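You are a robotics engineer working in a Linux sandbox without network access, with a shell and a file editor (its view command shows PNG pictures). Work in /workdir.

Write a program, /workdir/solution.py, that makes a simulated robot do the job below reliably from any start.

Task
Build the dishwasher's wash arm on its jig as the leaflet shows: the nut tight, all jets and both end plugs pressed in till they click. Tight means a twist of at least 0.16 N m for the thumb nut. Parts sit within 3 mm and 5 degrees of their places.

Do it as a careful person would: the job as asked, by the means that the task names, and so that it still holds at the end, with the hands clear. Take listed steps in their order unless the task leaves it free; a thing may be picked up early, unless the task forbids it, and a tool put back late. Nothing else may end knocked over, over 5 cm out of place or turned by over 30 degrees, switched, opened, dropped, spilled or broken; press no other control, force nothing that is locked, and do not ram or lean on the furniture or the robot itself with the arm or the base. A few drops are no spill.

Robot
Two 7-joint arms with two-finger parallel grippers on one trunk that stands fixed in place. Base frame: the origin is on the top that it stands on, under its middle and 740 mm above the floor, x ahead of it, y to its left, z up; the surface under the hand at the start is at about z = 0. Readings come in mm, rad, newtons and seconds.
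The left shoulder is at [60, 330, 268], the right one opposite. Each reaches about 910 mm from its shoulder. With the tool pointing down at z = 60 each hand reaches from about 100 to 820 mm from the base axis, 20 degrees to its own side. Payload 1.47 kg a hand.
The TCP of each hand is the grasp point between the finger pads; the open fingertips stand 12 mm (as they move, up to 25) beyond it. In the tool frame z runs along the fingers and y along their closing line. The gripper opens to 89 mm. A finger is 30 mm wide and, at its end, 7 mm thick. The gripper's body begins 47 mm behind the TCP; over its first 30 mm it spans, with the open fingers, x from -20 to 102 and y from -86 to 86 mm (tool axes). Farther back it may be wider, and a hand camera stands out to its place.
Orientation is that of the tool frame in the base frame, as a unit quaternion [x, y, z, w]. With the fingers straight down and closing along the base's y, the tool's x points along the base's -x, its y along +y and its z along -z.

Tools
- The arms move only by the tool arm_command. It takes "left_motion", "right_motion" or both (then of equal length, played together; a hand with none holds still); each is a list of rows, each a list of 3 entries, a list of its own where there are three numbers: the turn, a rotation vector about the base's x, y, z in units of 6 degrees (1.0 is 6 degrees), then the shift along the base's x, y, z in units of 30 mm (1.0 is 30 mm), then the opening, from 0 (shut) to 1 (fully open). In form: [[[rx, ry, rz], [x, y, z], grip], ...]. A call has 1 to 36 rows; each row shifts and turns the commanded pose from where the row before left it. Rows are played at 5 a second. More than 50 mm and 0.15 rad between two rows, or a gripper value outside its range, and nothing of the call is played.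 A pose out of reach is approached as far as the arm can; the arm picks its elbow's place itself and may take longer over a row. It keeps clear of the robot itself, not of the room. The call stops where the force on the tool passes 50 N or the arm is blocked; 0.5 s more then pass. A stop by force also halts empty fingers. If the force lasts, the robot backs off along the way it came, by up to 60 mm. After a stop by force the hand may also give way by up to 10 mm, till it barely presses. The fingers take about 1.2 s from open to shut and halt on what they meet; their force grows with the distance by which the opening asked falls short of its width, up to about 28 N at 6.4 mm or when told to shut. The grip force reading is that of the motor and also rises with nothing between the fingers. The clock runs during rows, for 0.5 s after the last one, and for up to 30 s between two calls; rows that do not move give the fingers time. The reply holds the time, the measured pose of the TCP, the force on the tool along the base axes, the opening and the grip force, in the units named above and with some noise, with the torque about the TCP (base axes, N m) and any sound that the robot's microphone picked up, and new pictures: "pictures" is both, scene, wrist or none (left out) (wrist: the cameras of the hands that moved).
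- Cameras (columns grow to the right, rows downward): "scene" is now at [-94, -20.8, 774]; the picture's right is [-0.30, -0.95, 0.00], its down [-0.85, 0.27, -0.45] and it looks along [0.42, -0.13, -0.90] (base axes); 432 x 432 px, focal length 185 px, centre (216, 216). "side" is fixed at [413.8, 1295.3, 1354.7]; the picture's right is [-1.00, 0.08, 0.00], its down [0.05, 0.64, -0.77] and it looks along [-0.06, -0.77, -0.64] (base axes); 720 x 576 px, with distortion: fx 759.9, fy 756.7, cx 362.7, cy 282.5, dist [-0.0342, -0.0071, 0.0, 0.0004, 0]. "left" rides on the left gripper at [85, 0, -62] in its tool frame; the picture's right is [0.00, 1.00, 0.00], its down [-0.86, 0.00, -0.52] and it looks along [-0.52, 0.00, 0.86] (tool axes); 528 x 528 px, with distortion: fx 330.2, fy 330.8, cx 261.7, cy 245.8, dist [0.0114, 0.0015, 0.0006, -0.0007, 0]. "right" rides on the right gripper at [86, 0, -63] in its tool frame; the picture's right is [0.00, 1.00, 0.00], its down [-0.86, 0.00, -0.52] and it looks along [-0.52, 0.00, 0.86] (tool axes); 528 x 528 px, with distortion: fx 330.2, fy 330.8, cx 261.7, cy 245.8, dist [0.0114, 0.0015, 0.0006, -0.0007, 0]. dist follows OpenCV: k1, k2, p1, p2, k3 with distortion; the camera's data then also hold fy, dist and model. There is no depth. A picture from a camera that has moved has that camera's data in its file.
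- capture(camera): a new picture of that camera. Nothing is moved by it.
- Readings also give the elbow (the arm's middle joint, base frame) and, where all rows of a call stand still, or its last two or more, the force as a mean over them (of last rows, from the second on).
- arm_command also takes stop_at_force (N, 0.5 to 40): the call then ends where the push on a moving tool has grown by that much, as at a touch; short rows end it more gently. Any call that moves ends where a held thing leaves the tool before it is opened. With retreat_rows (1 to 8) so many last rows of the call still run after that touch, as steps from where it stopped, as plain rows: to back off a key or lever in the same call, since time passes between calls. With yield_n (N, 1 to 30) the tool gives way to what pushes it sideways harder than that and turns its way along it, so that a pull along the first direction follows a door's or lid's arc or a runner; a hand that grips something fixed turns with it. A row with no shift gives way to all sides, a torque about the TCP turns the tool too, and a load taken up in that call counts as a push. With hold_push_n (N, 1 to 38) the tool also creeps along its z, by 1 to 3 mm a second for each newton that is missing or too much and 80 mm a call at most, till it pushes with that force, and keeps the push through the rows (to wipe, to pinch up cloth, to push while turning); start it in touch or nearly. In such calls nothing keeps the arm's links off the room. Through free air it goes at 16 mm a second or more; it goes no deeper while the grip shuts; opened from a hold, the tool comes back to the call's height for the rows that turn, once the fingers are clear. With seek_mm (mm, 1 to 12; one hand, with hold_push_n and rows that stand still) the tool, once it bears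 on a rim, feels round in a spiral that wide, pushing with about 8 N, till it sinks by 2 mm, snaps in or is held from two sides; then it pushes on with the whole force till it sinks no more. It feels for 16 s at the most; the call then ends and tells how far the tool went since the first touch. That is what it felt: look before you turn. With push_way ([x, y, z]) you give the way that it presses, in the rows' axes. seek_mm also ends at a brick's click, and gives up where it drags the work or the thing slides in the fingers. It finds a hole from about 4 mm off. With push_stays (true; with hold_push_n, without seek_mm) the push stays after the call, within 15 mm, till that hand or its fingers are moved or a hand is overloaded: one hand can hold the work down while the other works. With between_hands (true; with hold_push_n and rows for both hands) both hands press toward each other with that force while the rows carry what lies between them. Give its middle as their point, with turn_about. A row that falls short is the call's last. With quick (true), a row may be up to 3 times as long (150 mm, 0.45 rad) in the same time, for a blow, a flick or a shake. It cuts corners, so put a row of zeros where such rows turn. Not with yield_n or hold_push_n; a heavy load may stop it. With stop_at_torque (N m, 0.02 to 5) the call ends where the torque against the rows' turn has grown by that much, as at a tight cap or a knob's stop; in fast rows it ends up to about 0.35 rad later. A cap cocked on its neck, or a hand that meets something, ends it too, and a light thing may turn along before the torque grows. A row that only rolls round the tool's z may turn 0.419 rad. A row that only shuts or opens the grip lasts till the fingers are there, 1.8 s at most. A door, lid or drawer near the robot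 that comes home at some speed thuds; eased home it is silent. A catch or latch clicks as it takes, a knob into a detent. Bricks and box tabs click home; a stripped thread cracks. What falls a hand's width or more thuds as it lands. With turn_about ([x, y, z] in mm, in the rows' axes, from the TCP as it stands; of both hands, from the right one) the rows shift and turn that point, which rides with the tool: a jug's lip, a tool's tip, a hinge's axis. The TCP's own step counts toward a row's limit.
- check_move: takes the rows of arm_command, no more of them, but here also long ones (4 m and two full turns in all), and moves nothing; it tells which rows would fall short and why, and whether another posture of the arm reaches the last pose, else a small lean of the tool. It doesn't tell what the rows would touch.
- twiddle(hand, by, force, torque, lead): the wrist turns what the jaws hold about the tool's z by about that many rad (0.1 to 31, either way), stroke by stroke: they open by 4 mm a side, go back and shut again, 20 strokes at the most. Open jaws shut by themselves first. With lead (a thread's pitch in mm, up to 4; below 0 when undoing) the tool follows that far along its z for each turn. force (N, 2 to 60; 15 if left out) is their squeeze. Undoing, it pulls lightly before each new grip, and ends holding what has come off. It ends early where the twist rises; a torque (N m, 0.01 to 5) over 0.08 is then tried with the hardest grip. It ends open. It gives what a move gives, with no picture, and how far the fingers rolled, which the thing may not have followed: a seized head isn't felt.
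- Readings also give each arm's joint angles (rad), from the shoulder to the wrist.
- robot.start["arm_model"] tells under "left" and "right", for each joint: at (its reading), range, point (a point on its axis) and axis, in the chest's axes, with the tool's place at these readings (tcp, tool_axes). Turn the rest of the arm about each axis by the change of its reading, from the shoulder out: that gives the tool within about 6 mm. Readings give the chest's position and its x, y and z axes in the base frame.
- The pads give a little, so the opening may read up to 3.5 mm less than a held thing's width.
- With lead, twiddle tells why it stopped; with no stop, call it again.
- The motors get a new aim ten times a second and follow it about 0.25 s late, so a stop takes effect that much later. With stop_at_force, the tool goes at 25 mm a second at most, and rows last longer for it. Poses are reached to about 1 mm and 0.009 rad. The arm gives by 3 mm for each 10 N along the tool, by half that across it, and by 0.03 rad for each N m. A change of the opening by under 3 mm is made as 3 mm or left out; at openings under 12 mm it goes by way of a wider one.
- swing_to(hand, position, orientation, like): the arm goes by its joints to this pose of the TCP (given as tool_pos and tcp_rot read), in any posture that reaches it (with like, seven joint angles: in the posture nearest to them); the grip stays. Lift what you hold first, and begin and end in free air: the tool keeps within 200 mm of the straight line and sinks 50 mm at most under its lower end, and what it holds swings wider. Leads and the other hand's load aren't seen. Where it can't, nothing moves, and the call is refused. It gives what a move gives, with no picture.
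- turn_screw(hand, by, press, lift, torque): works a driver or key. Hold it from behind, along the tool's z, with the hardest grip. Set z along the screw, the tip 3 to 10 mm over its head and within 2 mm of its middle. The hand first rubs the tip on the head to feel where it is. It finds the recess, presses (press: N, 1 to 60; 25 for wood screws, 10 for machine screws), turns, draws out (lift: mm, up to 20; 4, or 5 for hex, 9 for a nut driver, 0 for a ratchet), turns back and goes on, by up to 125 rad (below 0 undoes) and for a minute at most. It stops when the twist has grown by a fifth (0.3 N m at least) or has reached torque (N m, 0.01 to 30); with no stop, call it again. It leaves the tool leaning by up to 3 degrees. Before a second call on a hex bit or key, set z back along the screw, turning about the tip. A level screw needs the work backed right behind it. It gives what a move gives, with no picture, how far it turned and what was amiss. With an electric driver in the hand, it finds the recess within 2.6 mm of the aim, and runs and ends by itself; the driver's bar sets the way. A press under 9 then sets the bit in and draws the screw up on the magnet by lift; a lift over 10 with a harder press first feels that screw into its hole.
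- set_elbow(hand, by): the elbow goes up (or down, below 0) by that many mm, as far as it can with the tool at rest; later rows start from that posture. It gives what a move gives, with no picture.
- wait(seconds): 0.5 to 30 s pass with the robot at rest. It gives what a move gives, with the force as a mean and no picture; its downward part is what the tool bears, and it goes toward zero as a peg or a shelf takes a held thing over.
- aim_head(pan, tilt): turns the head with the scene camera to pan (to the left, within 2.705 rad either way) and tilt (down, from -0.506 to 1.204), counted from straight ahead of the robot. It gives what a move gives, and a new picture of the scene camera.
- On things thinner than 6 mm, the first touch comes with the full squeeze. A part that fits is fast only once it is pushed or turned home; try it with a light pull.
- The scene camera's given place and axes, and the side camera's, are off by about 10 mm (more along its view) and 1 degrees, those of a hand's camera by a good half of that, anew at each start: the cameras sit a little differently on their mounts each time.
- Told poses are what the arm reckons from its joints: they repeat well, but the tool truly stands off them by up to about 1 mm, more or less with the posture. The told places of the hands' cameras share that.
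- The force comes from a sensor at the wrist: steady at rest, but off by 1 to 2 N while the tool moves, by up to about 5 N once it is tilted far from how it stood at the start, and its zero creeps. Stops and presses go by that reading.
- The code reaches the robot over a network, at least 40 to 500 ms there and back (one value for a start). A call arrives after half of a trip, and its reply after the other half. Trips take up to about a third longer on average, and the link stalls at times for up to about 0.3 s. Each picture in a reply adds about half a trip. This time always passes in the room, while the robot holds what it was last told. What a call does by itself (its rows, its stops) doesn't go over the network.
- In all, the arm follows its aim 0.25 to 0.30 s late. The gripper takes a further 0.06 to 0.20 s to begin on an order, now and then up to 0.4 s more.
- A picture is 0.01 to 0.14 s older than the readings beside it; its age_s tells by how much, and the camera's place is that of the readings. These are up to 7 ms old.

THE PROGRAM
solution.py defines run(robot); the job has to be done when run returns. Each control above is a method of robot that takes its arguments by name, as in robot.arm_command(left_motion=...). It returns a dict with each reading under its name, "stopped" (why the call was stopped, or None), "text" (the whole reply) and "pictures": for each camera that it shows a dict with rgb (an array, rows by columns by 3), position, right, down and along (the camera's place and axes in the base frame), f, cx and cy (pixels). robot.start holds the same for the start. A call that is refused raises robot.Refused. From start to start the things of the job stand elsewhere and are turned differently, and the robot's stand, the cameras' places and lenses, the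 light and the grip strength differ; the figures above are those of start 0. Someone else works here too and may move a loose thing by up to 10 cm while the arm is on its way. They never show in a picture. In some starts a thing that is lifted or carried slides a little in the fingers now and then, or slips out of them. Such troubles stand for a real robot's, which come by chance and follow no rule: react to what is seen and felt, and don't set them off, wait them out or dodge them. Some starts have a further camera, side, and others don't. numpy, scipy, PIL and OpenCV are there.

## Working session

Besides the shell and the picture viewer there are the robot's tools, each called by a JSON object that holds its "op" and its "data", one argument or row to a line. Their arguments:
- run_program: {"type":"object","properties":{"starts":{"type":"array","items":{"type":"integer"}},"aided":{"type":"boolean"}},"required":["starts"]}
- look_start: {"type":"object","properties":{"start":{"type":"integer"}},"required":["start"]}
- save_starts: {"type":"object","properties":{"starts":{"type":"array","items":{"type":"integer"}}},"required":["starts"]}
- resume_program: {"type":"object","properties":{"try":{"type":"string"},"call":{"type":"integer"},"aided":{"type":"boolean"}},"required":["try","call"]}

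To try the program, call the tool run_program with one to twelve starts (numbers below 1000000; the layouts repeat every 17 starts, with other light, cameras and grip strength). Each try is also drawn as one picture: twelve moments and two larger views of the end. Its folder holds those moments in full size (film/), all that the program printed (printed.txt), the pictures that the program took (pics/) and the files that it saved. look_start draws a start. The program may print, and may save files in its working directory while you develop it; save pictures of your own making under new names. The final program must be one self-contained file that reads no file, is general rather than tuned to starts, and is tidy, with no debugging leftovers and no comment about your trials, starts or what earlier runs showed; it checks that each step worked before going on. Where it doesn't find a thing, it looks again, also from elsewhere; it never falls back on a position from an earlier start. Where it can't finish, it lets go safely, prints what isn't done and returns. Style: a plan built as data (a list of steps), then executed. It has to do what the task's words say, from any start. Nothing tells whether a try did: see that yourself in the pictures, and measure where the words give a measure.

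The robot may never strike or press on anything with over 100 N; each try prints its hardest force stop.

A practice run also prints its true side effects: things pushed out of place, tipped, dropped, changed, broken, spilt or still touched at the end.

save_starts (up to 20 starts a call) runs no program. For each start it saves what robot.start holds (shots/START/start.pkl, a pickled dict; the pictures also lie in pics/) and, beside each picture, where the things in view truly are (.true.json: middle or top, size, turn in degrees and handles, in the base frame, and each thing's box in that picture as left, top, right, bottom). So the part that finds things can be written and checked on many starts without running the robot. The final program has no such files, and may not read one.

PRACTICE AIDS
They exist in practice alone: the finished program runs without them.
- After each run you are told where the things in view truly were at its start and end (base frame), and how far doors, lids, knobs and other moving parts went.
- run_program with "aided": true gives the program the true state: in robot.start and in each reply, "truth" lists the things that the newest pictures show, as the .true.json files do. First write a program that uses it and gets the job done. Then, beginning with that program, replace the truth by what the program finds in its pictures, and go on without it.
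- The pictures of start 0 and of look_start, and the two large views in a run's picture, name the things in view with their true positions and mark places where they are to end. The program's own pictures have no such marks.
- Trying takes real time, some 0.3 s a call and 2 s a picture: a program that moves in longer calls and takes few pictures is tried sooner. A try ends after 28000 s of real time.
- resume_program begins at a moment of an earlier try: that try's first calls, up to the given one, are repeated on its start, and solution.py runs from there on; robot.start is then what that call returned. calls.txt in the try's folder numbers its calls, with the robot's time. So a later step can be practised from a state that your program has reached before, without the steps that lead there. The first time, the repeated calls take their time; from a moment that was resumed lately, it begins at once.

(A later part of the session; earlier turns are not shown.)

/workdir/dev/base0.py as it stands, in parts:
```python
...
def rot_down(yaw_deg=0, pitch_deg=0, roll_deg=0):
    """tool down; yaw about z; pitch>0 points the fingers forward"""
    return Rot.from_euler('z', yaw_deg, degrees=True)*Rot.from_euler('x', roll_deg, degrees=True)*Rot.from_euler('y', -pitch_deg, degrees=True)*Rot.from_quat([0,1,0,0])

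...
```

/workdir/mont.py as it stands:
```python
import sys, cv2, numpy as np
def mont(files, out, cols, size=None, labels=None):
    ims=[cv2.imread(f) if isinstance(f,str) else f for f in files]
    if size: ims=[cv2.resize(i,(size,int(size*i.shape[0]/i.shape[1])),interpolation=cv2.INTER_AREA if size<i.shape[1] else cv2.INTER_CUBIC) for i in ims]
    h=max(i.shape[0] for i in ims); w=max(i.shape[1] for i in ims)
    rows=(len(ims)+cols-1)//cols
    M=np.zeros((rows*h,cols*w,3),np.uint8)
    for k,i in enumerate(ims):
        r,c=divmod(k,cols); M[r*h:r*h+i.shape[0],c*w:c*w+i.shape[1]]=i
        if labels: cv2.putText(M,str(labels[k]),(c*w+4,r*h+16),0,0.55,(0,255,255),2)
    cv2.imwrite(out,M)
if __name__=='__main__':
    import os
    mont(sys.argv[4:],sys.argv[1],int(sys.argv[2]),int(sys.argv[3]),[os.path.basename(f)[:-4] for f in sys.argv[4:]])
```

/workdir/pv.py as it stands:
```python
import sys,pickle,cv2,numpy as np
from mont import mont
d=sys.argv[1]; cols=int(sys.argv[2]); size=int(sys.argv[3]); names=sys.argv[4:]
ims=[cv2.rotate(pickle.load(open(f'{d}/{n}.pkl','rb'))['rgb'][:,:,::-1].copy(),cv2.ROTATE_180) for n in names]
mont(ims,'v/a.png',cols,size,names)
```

View /workdir/v/a.png

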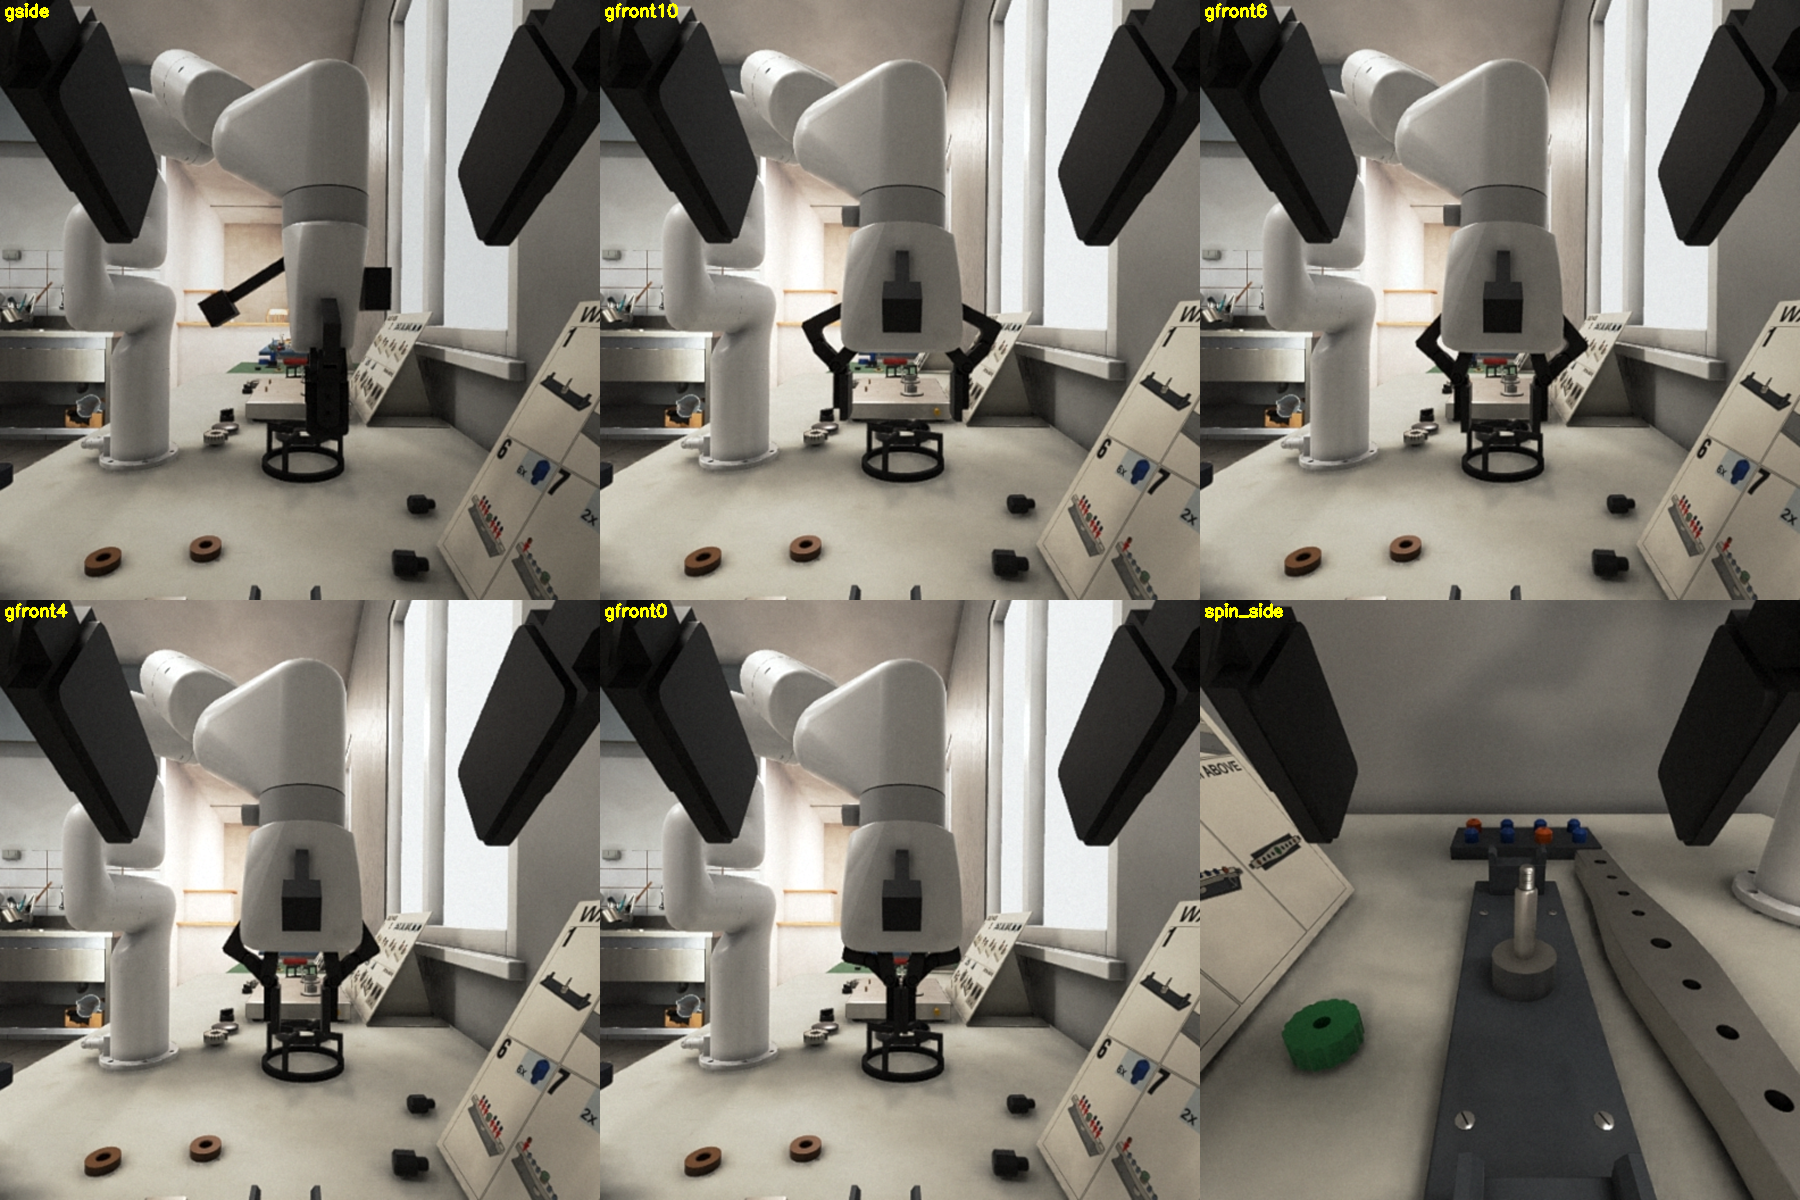

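View /workdir/runs/004_start0/film.png

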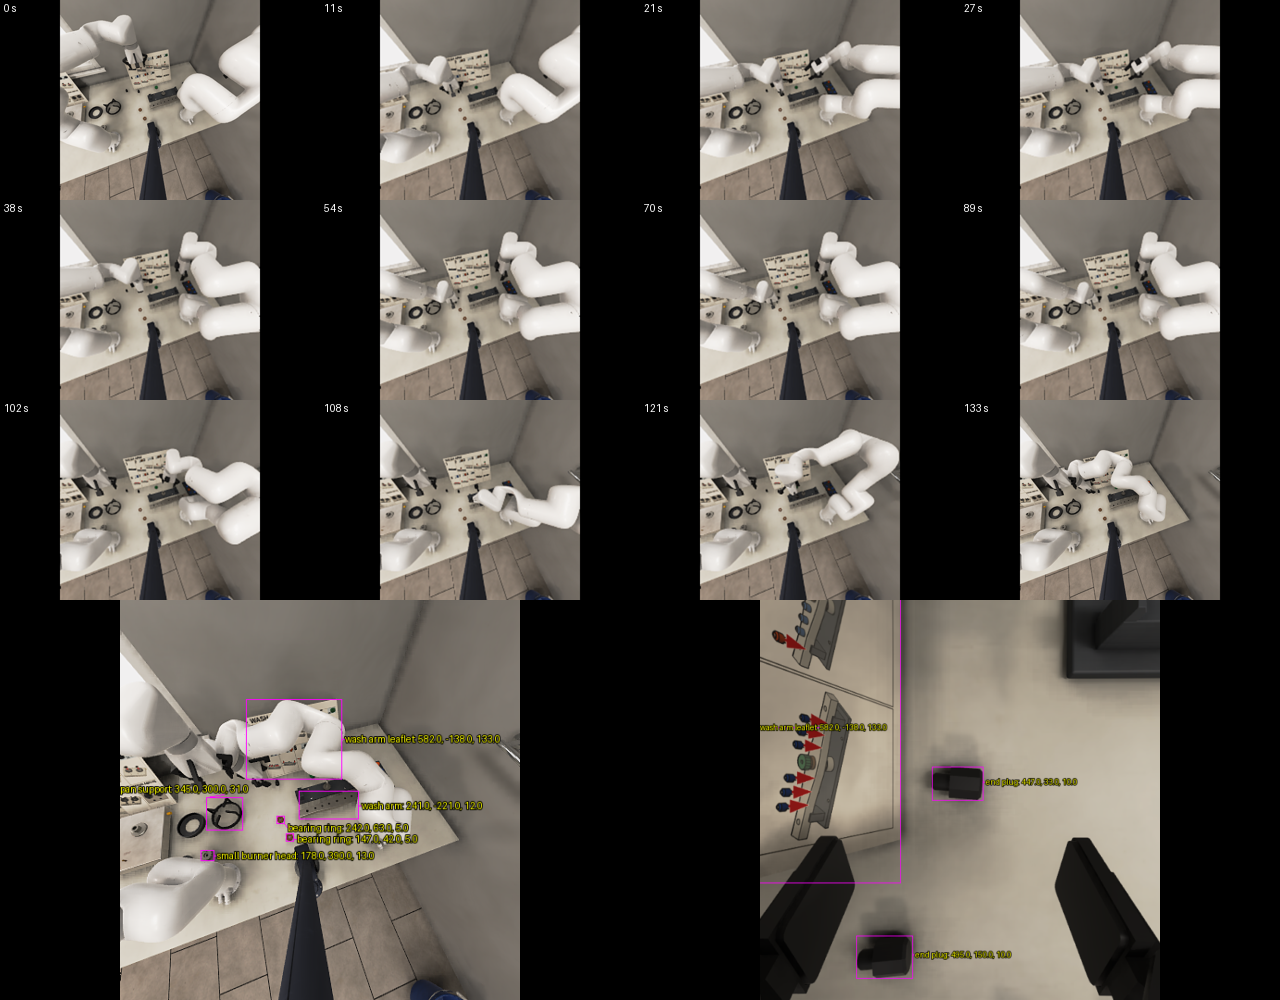

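```bash
cd /workdir; grep touch runs/004_start0/printed.txt
python3 pv.py runs/004_start0 4 470 c0 c1 c2 c3 c4 c8 plug_side plug_top
```

```text
touch 0 0.0 [330.   99.9  24.3] [-0.2, 0.1, -0.2]
touch 0.2 18.0 [330.3  99.6  25.3] [0.0, 0.4, 0.2]
touch 0.35 30.8 [330.1 100.1  25.1] [-0.3, 0.1, 0.2]
touch 0.5 43.9 [330.5  99.9  23.8] [-0.1, 0.0, 0.3]
touch 0.7 61.9 [330.9  99.6  20.6] [-0.3, 0.2, 0.3]
touch 1 88.8 [329.9 100.4  12.4] [0.2, 0.1, 0.0]
```

View /workdir/v/a.png

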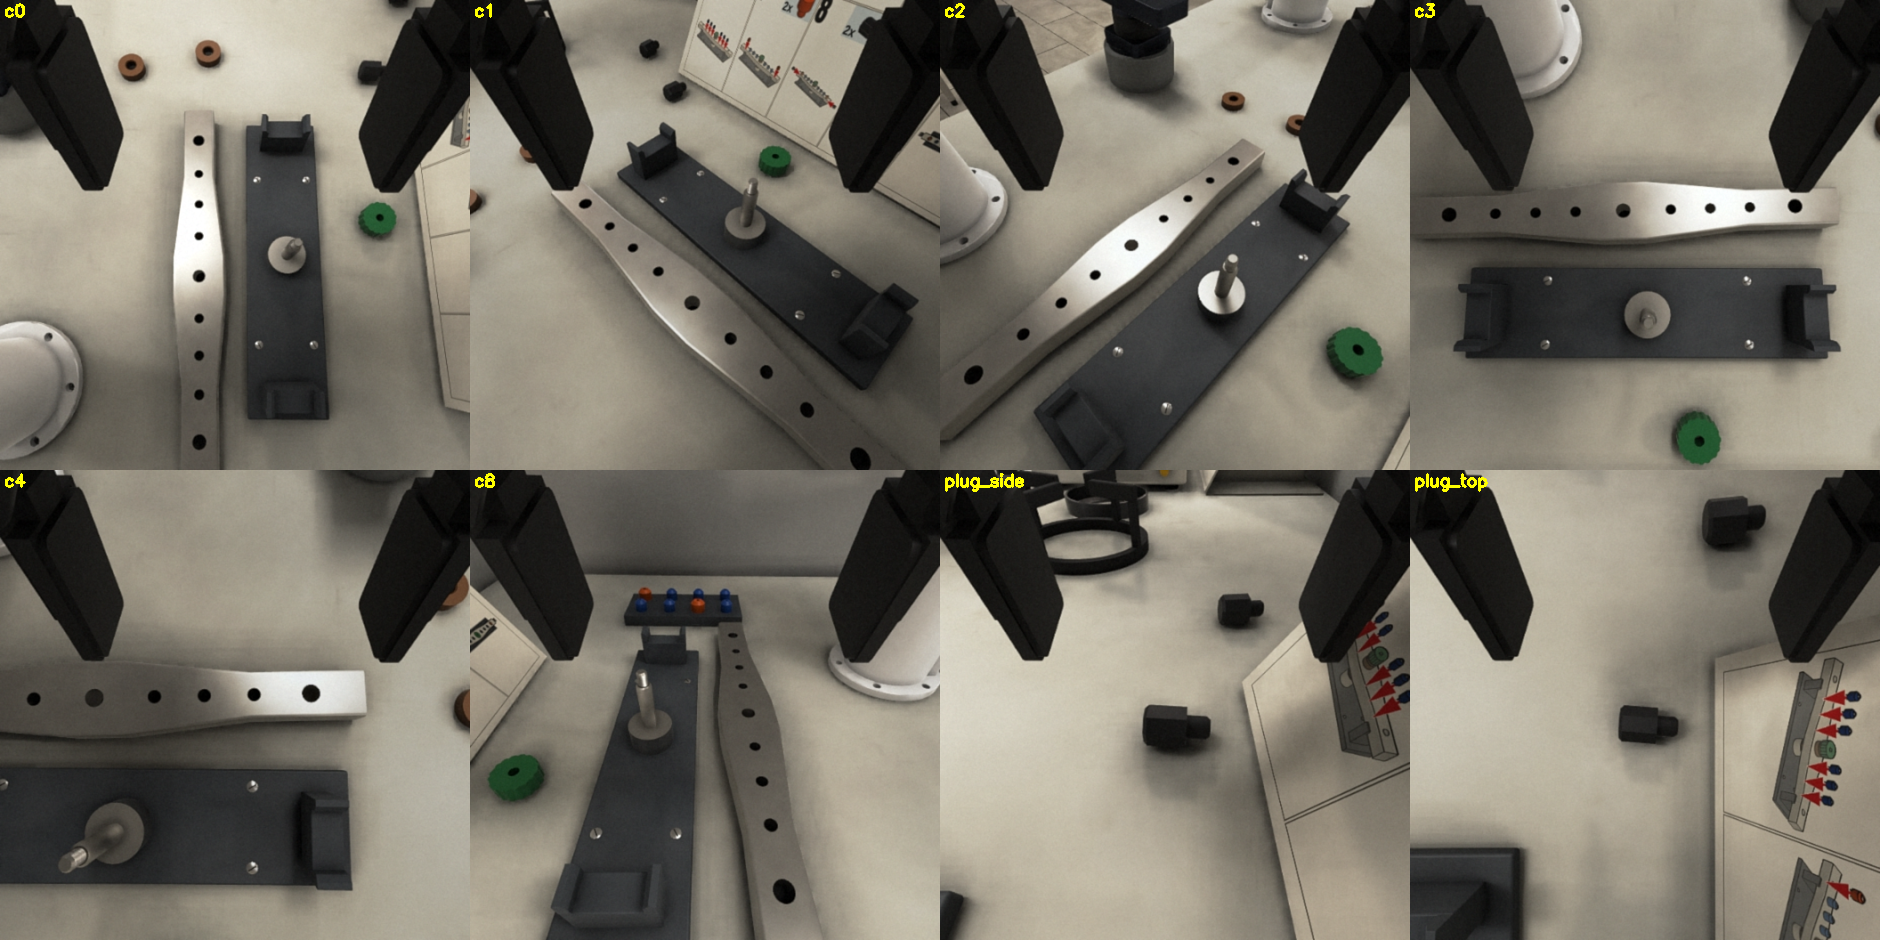

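```bash
cd /workdir; cat > dev/cam0.py <<'E'
import numpy as np, cv2, pickle
from scipy.spatial.transform import Rotation as Rot
from scipy.ndimage import map_coordinates, gaussian_filter
from scipy.optimize import least_squares
class View:
    def __init__(s,pic,mount=None):
        s.rgb=pic['rgb']; s.gray=s.rgb.astype(np.float32).mean(2)
        U,_,Vt=np.linalg.svd(np.array([pic['right'],pic['down'],pic['along']],float).T)
        s.R0=U@Vt; s.p0=np.array(pic['position'],float)
        s.f=np.array([pic['f'],pic.get('fy',pic['f'])]); s.c=np.array([pic['cx'],pic['cy']]); s.d=np.array(pic.get('dist',np.zeros(5)),float)
        s.set(np.zeros(6) if mount is None else mount)
    def set(s,m):
        s.p=s.p0+s.R0@m[:3]; s.R=s.R0@Rot.from_rotvec(np.radians(m[3:6])).as_matrix()
    def proj(s,P):
        q=(np.asarray(P,float)-s.p)@s.R; x=q[...,0]/q[...,2]; y=q[...,1]/q[...,2]
        k1,k2,p1,p2,k3=s.d; r=x*x+y*y; g=1+r*(k1+r*(k2+r*k3))
        return np.stack([x*g+2*p1*x*y+p2*(r+2*x*x),y*g+p1*(r+2*y*y)+2*p2*x*y],-1)*s.f+s.c-0.5
    def ray(s,uv):
        t=(np.asarray(uv,float)+0.5-s.c)/s.f; x,y=t[...,0].copy(),t[...,1].copy(); k1,k2,p1,p2,k3=s.d
        for _ in range(5):
            r=x*x+y*y; g=1+r*(k1+r*(k2+r*k3))
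            x,y=(t[...,0]-2*p1*x*y-p2*(r+2*x*x))/g,(t[...,1]-p1*(r+2*y*y)-2*p2*x*y)/g
        return np.stack([x,y,np.ones_like(x)],-1)@s.R.T
    def onz(s,uv,z):
        d=s.ray(uv); return s.p+d*((z-s.p[2])/d[...,2])[...,None]
    def ortho(s,o,ax,ay,w,h,res):
        u,v=np.meshgrid((np.arange(int(w*res))+.5)/res-w/2,(np.arange(int(h*res))+.5)/res-h/2)
        P=np.array(o)+u[...,None]*np.array(ax)+v[...,None]*np.array(ay)
        uv=s.proj(P).astype(np.float32)
        return cv2.remap(s.rgb,uv[...,0],uv[...,1],cv2.INTER_CUBIC)
def load(d,n,m=None): return View(pickle.load(open(f'/workdir/runs/{d}/{n}.pkl','rb')),m)
def edge(img,uv,n,rng,pol):
    t=np.arange(-rng-1,rng+1.01,0.25)
    P=uv[:,None]+t[None,:,None]*n[:,None]
    a=map_coordinates(img,[P[...,1],P[...,0]],order=3,mode='nearest')
    g=(a[:,8:]-a[:,:-8]); g=np.abs(g) if pol==0 else g*pol; t=t[4:-4]
    i=np.clip(g.argmax(1),1,len(t)-2); k=np.arange(len(uv))
    l,m,r=g[k,i-1],g[k,i],g[k,i+1]
    off=np.clip(0.5*(l-r)/np.minimum(l-2*m+r,-1e-6),-1,1)
    return t[i]+off*0.25,m
def circle_fit(v,c,r,pol,rngs=(6,3,2)):
    c=np.array(c,float); a=np.linspace(0,2*np.pi,40,endpoint=False); e=np.stack([np.cos(a),np.sin(a),0*a],1)
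    for rng in rngs:
        uv=v.proj(c+r*e); t=v.proj(c+r*np.roll(e,-1,0))-v.proj(c+r*np.roll(e,1,0)); n=np.stack([t[:,1],-t[:,0]],1); n/=np.linalg.norm(n,axis=1)[:,None]
        n*=np.sign(((uv-v.proj(c))*n).sum(1))[:,None]
        if uv.min()<4 or uv.max()>523: return None
        o,m=edge(v.gray,uv,n,rng,pol); tg=uv+o[:,None]*n
        f=lambda x:((v.proj(c+[x[0],x[1],0]+x[2]*e)-tg)*n).sum(1)
        s=least_squares(f,[0,0,r],loss='cauchy',f_scale=0.3); c[:2]+=s.x[:2]; r=s.x[2]
    return c,r,np.median(np.abs(s.fun)),np.median(m)
E
cat > dev/ba1.py <<'E'
from cam0 import *
np.set_printoptions(precision=2,suppress=True,linewidth=150)
def holes(v):
    out={}
    g=cv2.GaussianBlur(v.gray,(0,0),1); cl=cv2.morphologyEx(g,cv2.MORPH_CLOSE,np.ones((41,41),np.uint8))
    m=((g<0.5*cl)).astype(np.uint8); n,lab,st,cen=cv2.connectedComponentsWithStats(m)
    P=v.onz(cen[1:],24)
    for k,s in enumerate([-150,-108,-75,-42,0,42,75,108,150]):
        c=np.array([241,-221,24])+s*np.array([np.cos(np.radians(92)),np.sin(np.radians(92)),0])
        d=np.linalg.norm(P-c,axis=1); i=d.argmin()
        if d[i]>16 or st[i+1,4]>2500: continue
        r=circle_fit(v,P[i],6.5 if k in(0,4,8) else 4.7,1,(3,2))
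        if r is not None and r[2]<0.25: out[k]=(v.proj(r[0]),r[1])
    return out
for names,tag in [([('004_start0',f'c{i}') for i in (0,1,2,3,4,5,8)]+[('004_start0','spin_side')]+[('003_start0',n) for n in('arm1','arm2','cradle2')],'right'),([('003_start0',n) for n in('jig','spindle','cradle','armend')],'left')]:
    V=[load(*n) for n in names]; H=[holes(v) for v in V]
    def res(x):
        m=x[:6]; c=x[6:9]; a=np.radians(x[9]); s=np.array([-x[13],-x[12],-x[11],-x[10],0,*x[10:14]]); r=[]
        for v,h in zip(V,H):
            v.set(m)
            for k,(uv,_) in h.items(): r.append(v.proj(c+s[k]*np.array([np.cos(a),np.sin(a),0]))-uv)
        return np.concatenate(r)
    s=least_squares(res,[0]*6+[241,-221,24,92,42,75,108,150],loss='soft_l1',f_scale=0.5)
    print(tag,s.x); print(' sd',np.sqrt(np.diag(np.linalg.inv(s.jac.T@s.jac)))*0.5)
    r=res(s.x).reshape(-1,2); i=0
    for n,v,h in zip(names,V,H):
        rr=r[i:i+len(h)]; i+=len(h); print(n[1],len(h),rr.mean(0),rr.std(0),'radii',np.array([circle_fit(v,v.onz(uv,s.x[8]),r_,1,(2,2))[1] for uv,r_ in h.values()]))
    np.save(f'mount_{tag}.npy',s.x[:6])
E
cd dev; python3 ba1.py
```

```text
right [   1.75    3.15    2.98   -0.03   -0.16   -0.44  240.63 -221.68   23.9    91.77   41.91   76.84  111.8   151.76]
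 sd [0.23 0.2  0.23 0.04 0.05 0.05 0.05 0.05 0.2  0.05 0.09 0.1  0.11 0.13]
c0 9 [-0.12 -0.  ] [0.08 0.09] radii [6.27 4.59 4.51 4.52 6.19 4.34 4.32 4.39 6.15]
c1 8 [ 0.24 -0.08] [0.05 0.09] radii [4.66 4.63 4.59 6.34 4.54 4.51 4.51 6.13]
c2 9 [-0.16 -0.31] [0.04 0.06] radii [6.32 4.59 4.56 4.51 6.17 4.36 4.42 4.38 6.09]
c3 9 [-0.11  0.1 ] [0.06 0.03] radii [6.24 4.57 4.54 4.54 6.28 4.43 4.48 4.44 6.2 ]
c4 6 [-0.25  0.03] [0.04 0.03] radii [4.64 6.43 4.62 4.59 4.58 6.24]
c5 7 [0.07 0.13] [0.06 0.04] radii [4.64 4.63 6.37 4.65 4.54 4.54 6.27]
c8 9 [0.2 0.2] [0.02 0.08] radii [6.1  4.42 4.46 4.48 6.25 4.53 4.57 4.61 6.37]
spin_side 8 [ 0.1  -0.01] [0.13 0.08] radii [5.88 4.38 4.52 4.46 6.25 4.59 4.65 4.68]
arm1 5 [-0.21 -0.03] [0.04 0.05] radii [6.34 4.67 4.65 4.65 6.4 ]
arm2 7 [-0.02  0.05] [0.2  0.04] radii [4.66 4.69 4.66 6.42 4.66 4.64 4.63]
cradle2 5 [ 0.18 -0.16] [0.03 0.07] radii [6.38 4.69 4.65 4.64 6.38]
left [  -5.79    2.3   -22.03    0.77    0.09    0.19  233.59 -229.13   28.47   91.63   42.06   77.03  112.07  152.21]
 sd [1.7  2.71 0.84 0.19 0.08 0.09 1.4  1.58 1.96 0.07 0.14 0.17 0.22 0.32]
jig 9 [ 0.03 -0.03] [0.16 0.07] radii [6.02 4.15 4.27 4.24 6.12 4.13 4.13 4.12 5.84]
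spindle 6 [-0.05  0.05] [0.14 0.05] radii [4.55 4.54 6.28 4.5  4.47 4.49]
cradle 4 [ 0.04 -0.02] [0.23 0.06] radii [4.6  4.56 4.57 6.22]
armend 6 [0.14 1.01] [0.62 8.68] radii [5.54 4.53 4.1  4.02 4.01 5.85]
```

```bash
cd /workdir/dev; cat > orth.py <<'E'
from cam0 import *
import sys; sys.path.append('..')
from mont import mont
np.set_printoptions(precision=2,suppress=True,linewidth=150)
def grid(v,o,ax,ay,w,h,res,gain=1.0,step=5,lab=(0,0)):
    im=v.ortho(o,ax,ay,w,h,res)[:,:,::-1].astype(float); im=np.clip(255*(im/255*gain)**0.7,0,255).astype(np.uint8).copy()
    ov=im.copy()
    for a in np.arange(-np.floor(w/2/step)*step,w/2,step):
        x=int((a+w/2)*res); cv2.line(ov,(x,0),(x,im.shape[0]),(0,255,0) if a%(2*step) else (0,0,255),1)
        if a%(2*step)==0: cv2.putText(im,f'{a+lab[0]:.0f}',(x+2,12),0,0.4,(0,255,255),1); cv2.putText(ov,f'{a+lab[0]:.0f}',(x+2,12),0,0.4,(0,255,255),1)
    for a in np.arange(-np.floor(h/2/step)*step,h/2,step):
        y=int((a+h/2)*res); cv2.line(ov,(0,y),(im.shape[1],y),(0,255,0) if a%(2*step) else (0,0,255),1)
        if a%(2*step)==0: cv2.putText(im,f'{lab[1]-a:.0f}',(2,y-2),0,0.4,(0,255,255),1); cv2.putText(ov,f'{lab[1]-a:.0f}',(2,y-2),0,0.4,(0,255,255),1)
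    return cv2.addWeighted(im,0.7,ov,0.3,0)
M=np.load('mount_right.npy')
def tri(obs):
    A=np.zeros((3,3)); b=np.zeros(3)
    for v,uv in obs:
        d=v.ray(uv); d/=np.linalg.norm(d); Q=np.eye(3)-np.outer(d,d); A+=Q; b+=Q@v.p
    P=np.linalg.solve(A,b); return P,np.array([np.linalg.norm(v.proj(P)-uv) for v,uv in obs])
if __name__=='__main__':
    V={n:load('004_start0',n,M) for n in ['c0','c1','c2','c3','c4','c5','c8','spin_side','plug_side','plug_top']}
    for nm,c,r in [('collar',[340,-180,28],18),('s1',[315,-260,9],4),('s2',[365,-260,9],4),('s3',[315,-100,9],4),('s4',[365,-100,9],4)]:
        c=np.array(c,float)
        for it in range(3):
            obs=[];rr=[]
            for n in ['c0','c1','c2','c3','c4','c5','c8']:
                f=circle_fit(V[n],c,r,-1,(9,4,2) if it==0 else (3,2))
                if f and f[2]<0.4: obs.append((V[n],V[n].proj(f[0]))); rr.append(f[1])
            c,e=tri(obs); r=np.median(rr)
        print(nm,c,e,np.array(rr))
    ims=[grid(V['spin_side'],[340,-180,50],[-1,0,0],[0,0,-1],80,110,7,1.3,lab=(0,50)),grid(V['c3'],[340,-60,8],[-1,0,0],[0,-1,0],90,110,7,1.5,lab=(0,120)),grid(V['c8'],[340,-44,40],[-1,0,0],[0,0,-1],80,110,7,2,lab=(0,40))]
    mont(ims,'../v/a.png',3)
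E
python3 orth.py
```

```text
Traceback (most recent call last):
  File "/workdir/dev/orth.py", line 30, in <module>
    c,e=tri(obs); r=np.median(rr)
        ~~~^^^^^
  File "/workdir/dev/orth.py", line 20, in tri
    P=np.linalg.solve(A,b); return P,np.array([np.linalg.norm(v.proj(P)-uv) for v,uv in obs])
numpy.linalg.LinAlgError: Singular matrix
```

View /workdir/v/a.png

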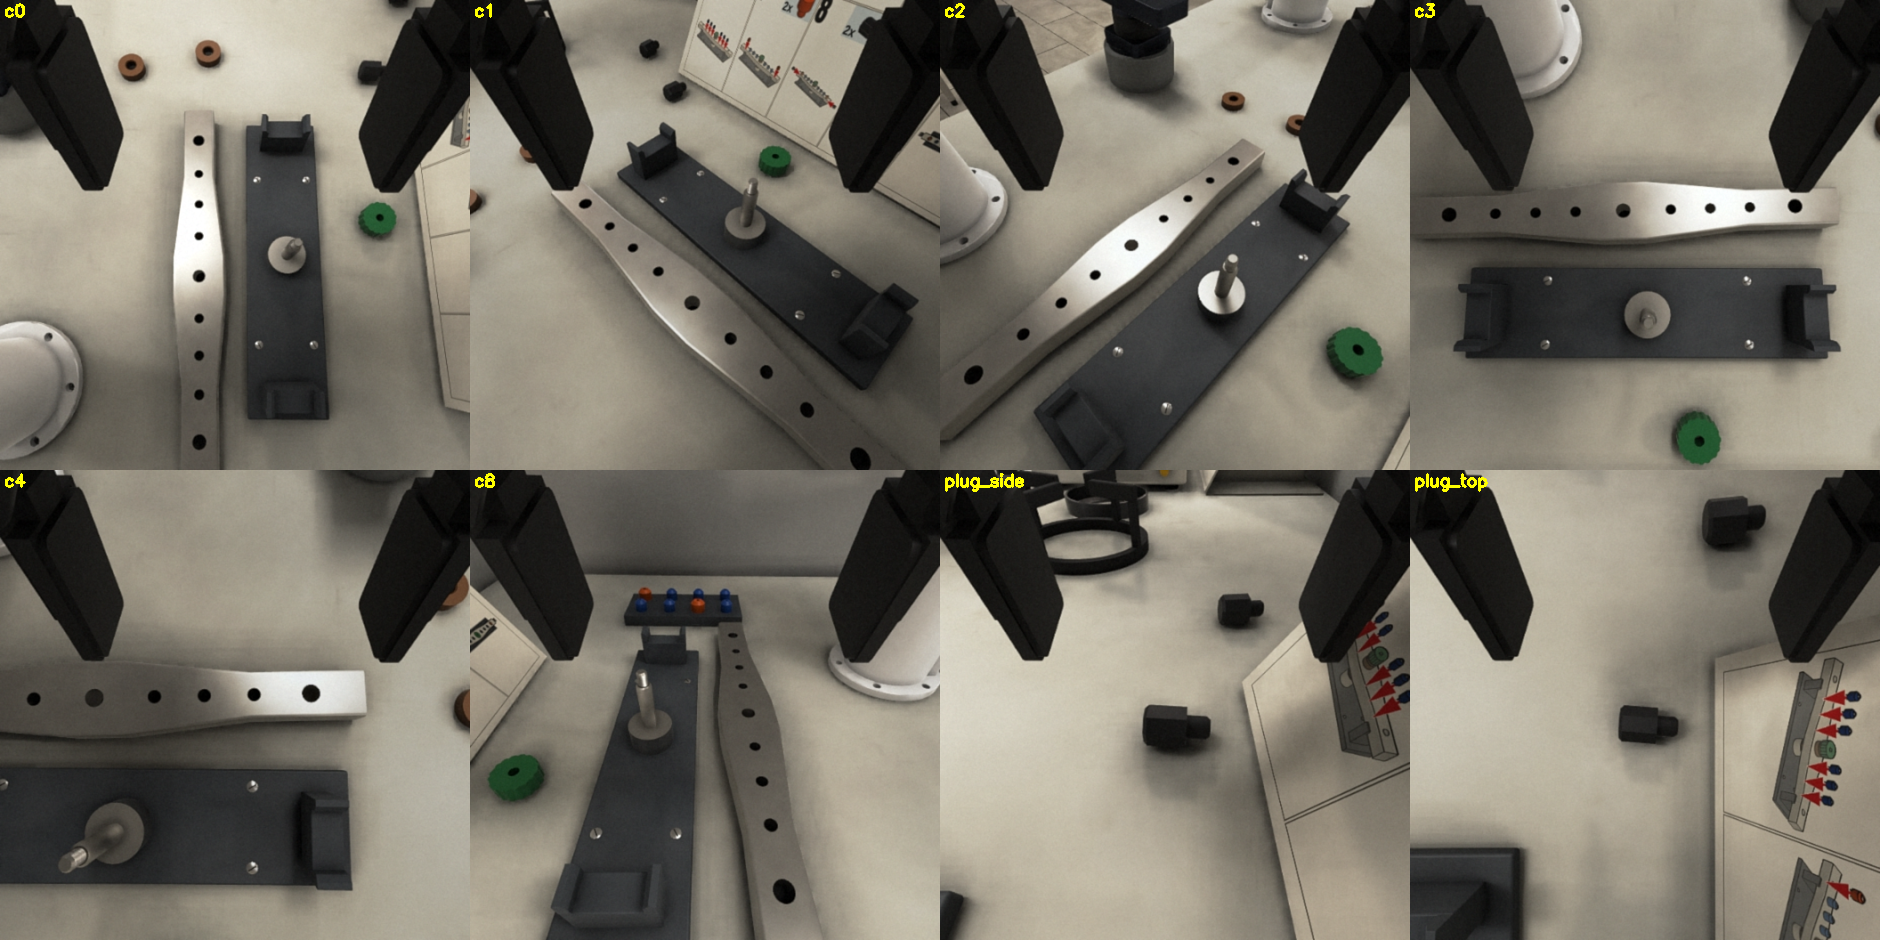

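```bash
cd /workdir/dev; cat > o2.py <<'E'
from orth import *
V={n:load('004_start0',n,M) for n in ['c0','c1','c2','c3','c4','c5','c8','spin_side','plug_side','plug_top']}
px=lambda x,y:np.array([527-(x%470)*528/470,527-(y%470)*528/470])
for nm,a,b,r in [('collar',(286,255),(1647,315),18),('s1',(257,180),(1747,281),4),('s2',(306,180),(1749,344),4),('s3',(259,345),(1548,280),4),('s4',(314,345),(1545,344),4)]:
    c,e=tri([(V['c0'],px(*a)),(V['c3'],px(*b))])
    for it in range(2):
        obs=[];rr=[]
        for n in ['c0','c1','c2','c3','c4','c5','c8']:
            f=circle_fit(V[n],c,r,-1,(3,2))
            if f and f[2]<0.4: obs.append((V[n],V[n].proj(f[0]))); rr.append(f[1])
        c,e=tri(obs); r=np.median(rr)
    print(nm,c,e,np.array(rr))
    if nm=='collar': C=c
x,y=C[:2]
ims=[grid(V['spin_side'],[x,y,50],[-1,0,0],[0,0,-1],80,110,7,1.3,lab=(0,50)),grid(V['c4'],[x,y+110,8],[-1,0,0],[0,-1,0],90,110,7,1.5,lab=(0,110)),grid(V['c8'],[x,y+142,40],[-1,0,0],[0,0,-1],80,110,7,2,lab=(0,40))]
mont(ims,'../v/a.png',3)
E
python3 o2.py
```

```text
collar [ 329.86 -200.12   29.91] [0.06 0.11 0.36 0.23 0.28 0.14 0.28] [19.11 19.04 19.15 19.08 19.02 19.01 19.01]
s1 [ 301.7  -109.99    9.41] [0.45 1.84 0.73 0.44 0.75 0.52 0.9 ] [3.9  1.59 3.65 4.02 4.07 4.01 4.09]
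s2 [ 357.76 -110.17   10.44] [0.16 0.22 0.32 0.16 0.34 0.18 0.31] [4.05 4.31 3.79 4.   4.06 4.   4.06]
s3 [ 301.89 -289.96   10.07] [0.08 0.65 0.26 0.33 0.35 0.8 ] [4.04 4.11 4.03 4.03 3.98 3.18]
s4 [ 358.29 -289.89   10.17] [0.39 0.02 1.01 0.37 0.37 1.34] [4.08 4.09 4.   4.06 4.02 2.43]
```

View /workdir/v/a.png

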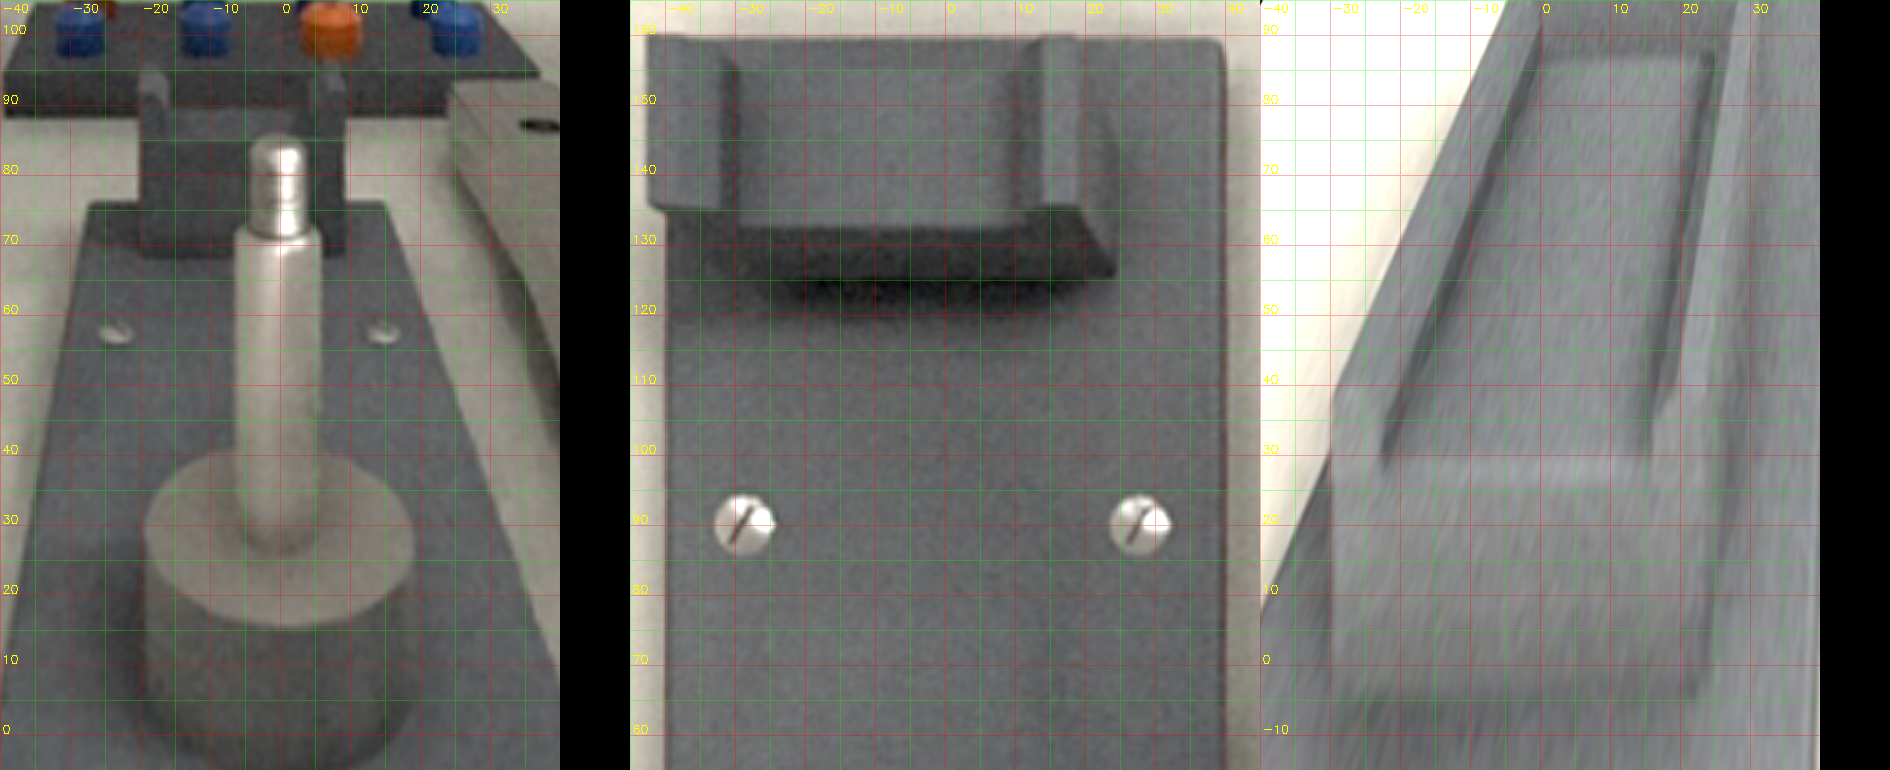

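```bash
cd /workdir/dev; cat > o3.py <<'E'
from orth import *
V={n:load('004_start0',n,M) for n in ['c0','c1','c2','c3','c4','c5','c8','spin_side','plug_side','plug_top']}
J=load('003_start0','jets',M); N=load('003_start0','nut',M)
a=np.radians(-4); ax=np.array([np.cos(a),np.sin(a),0]); ay=np.array([-ax[1],ax[0],0])
vs=V['plug_side']; d=np.array([447,33,10])-vs.p; d/=np.linalg.norm(d); up=np.cross(ax,d); up/=np.linalg.norm(up); print(d,up)
vj=V['spin_side']
ims=[grid(V['plug_top'],[447,33,10],ax,-ay,50,50,9,2.5),grid(vs,[447,33,10],ax,-up,50,50,9,2.5),
 grid(J,[293,-468,29],[1,0,0],[0,-1,0],50,50,9,1.3),grid(J,[381,-468,20],[0,-1,0],[0,0,-1],50,50,9,1.3,lab=(0,20)),
 grid(vj,[293,-468,20],[-1,0,0],[0,0,-1],50,50,9,1.3,lab=(0,20)),grid(V['c3'],[434,-157,18],[1,0,0],[0,-1,0],50,50,9,1.3),
 grid(load('003_start0','ring'),[242,63,9],[1,0,0],[0,-1,0],50,50,9,1.0),grid(load('003_start0','armend'),[235,-31,12],[-1,0,0],[0,0,-1],50,50,9,1.3,lab=(0,12))]
mont(ims,'../v/a.png',4)
E
python3 o3.py
```

```text
[ 0.01  0.64 -0.77] [0.05 0.77 0.64]
```

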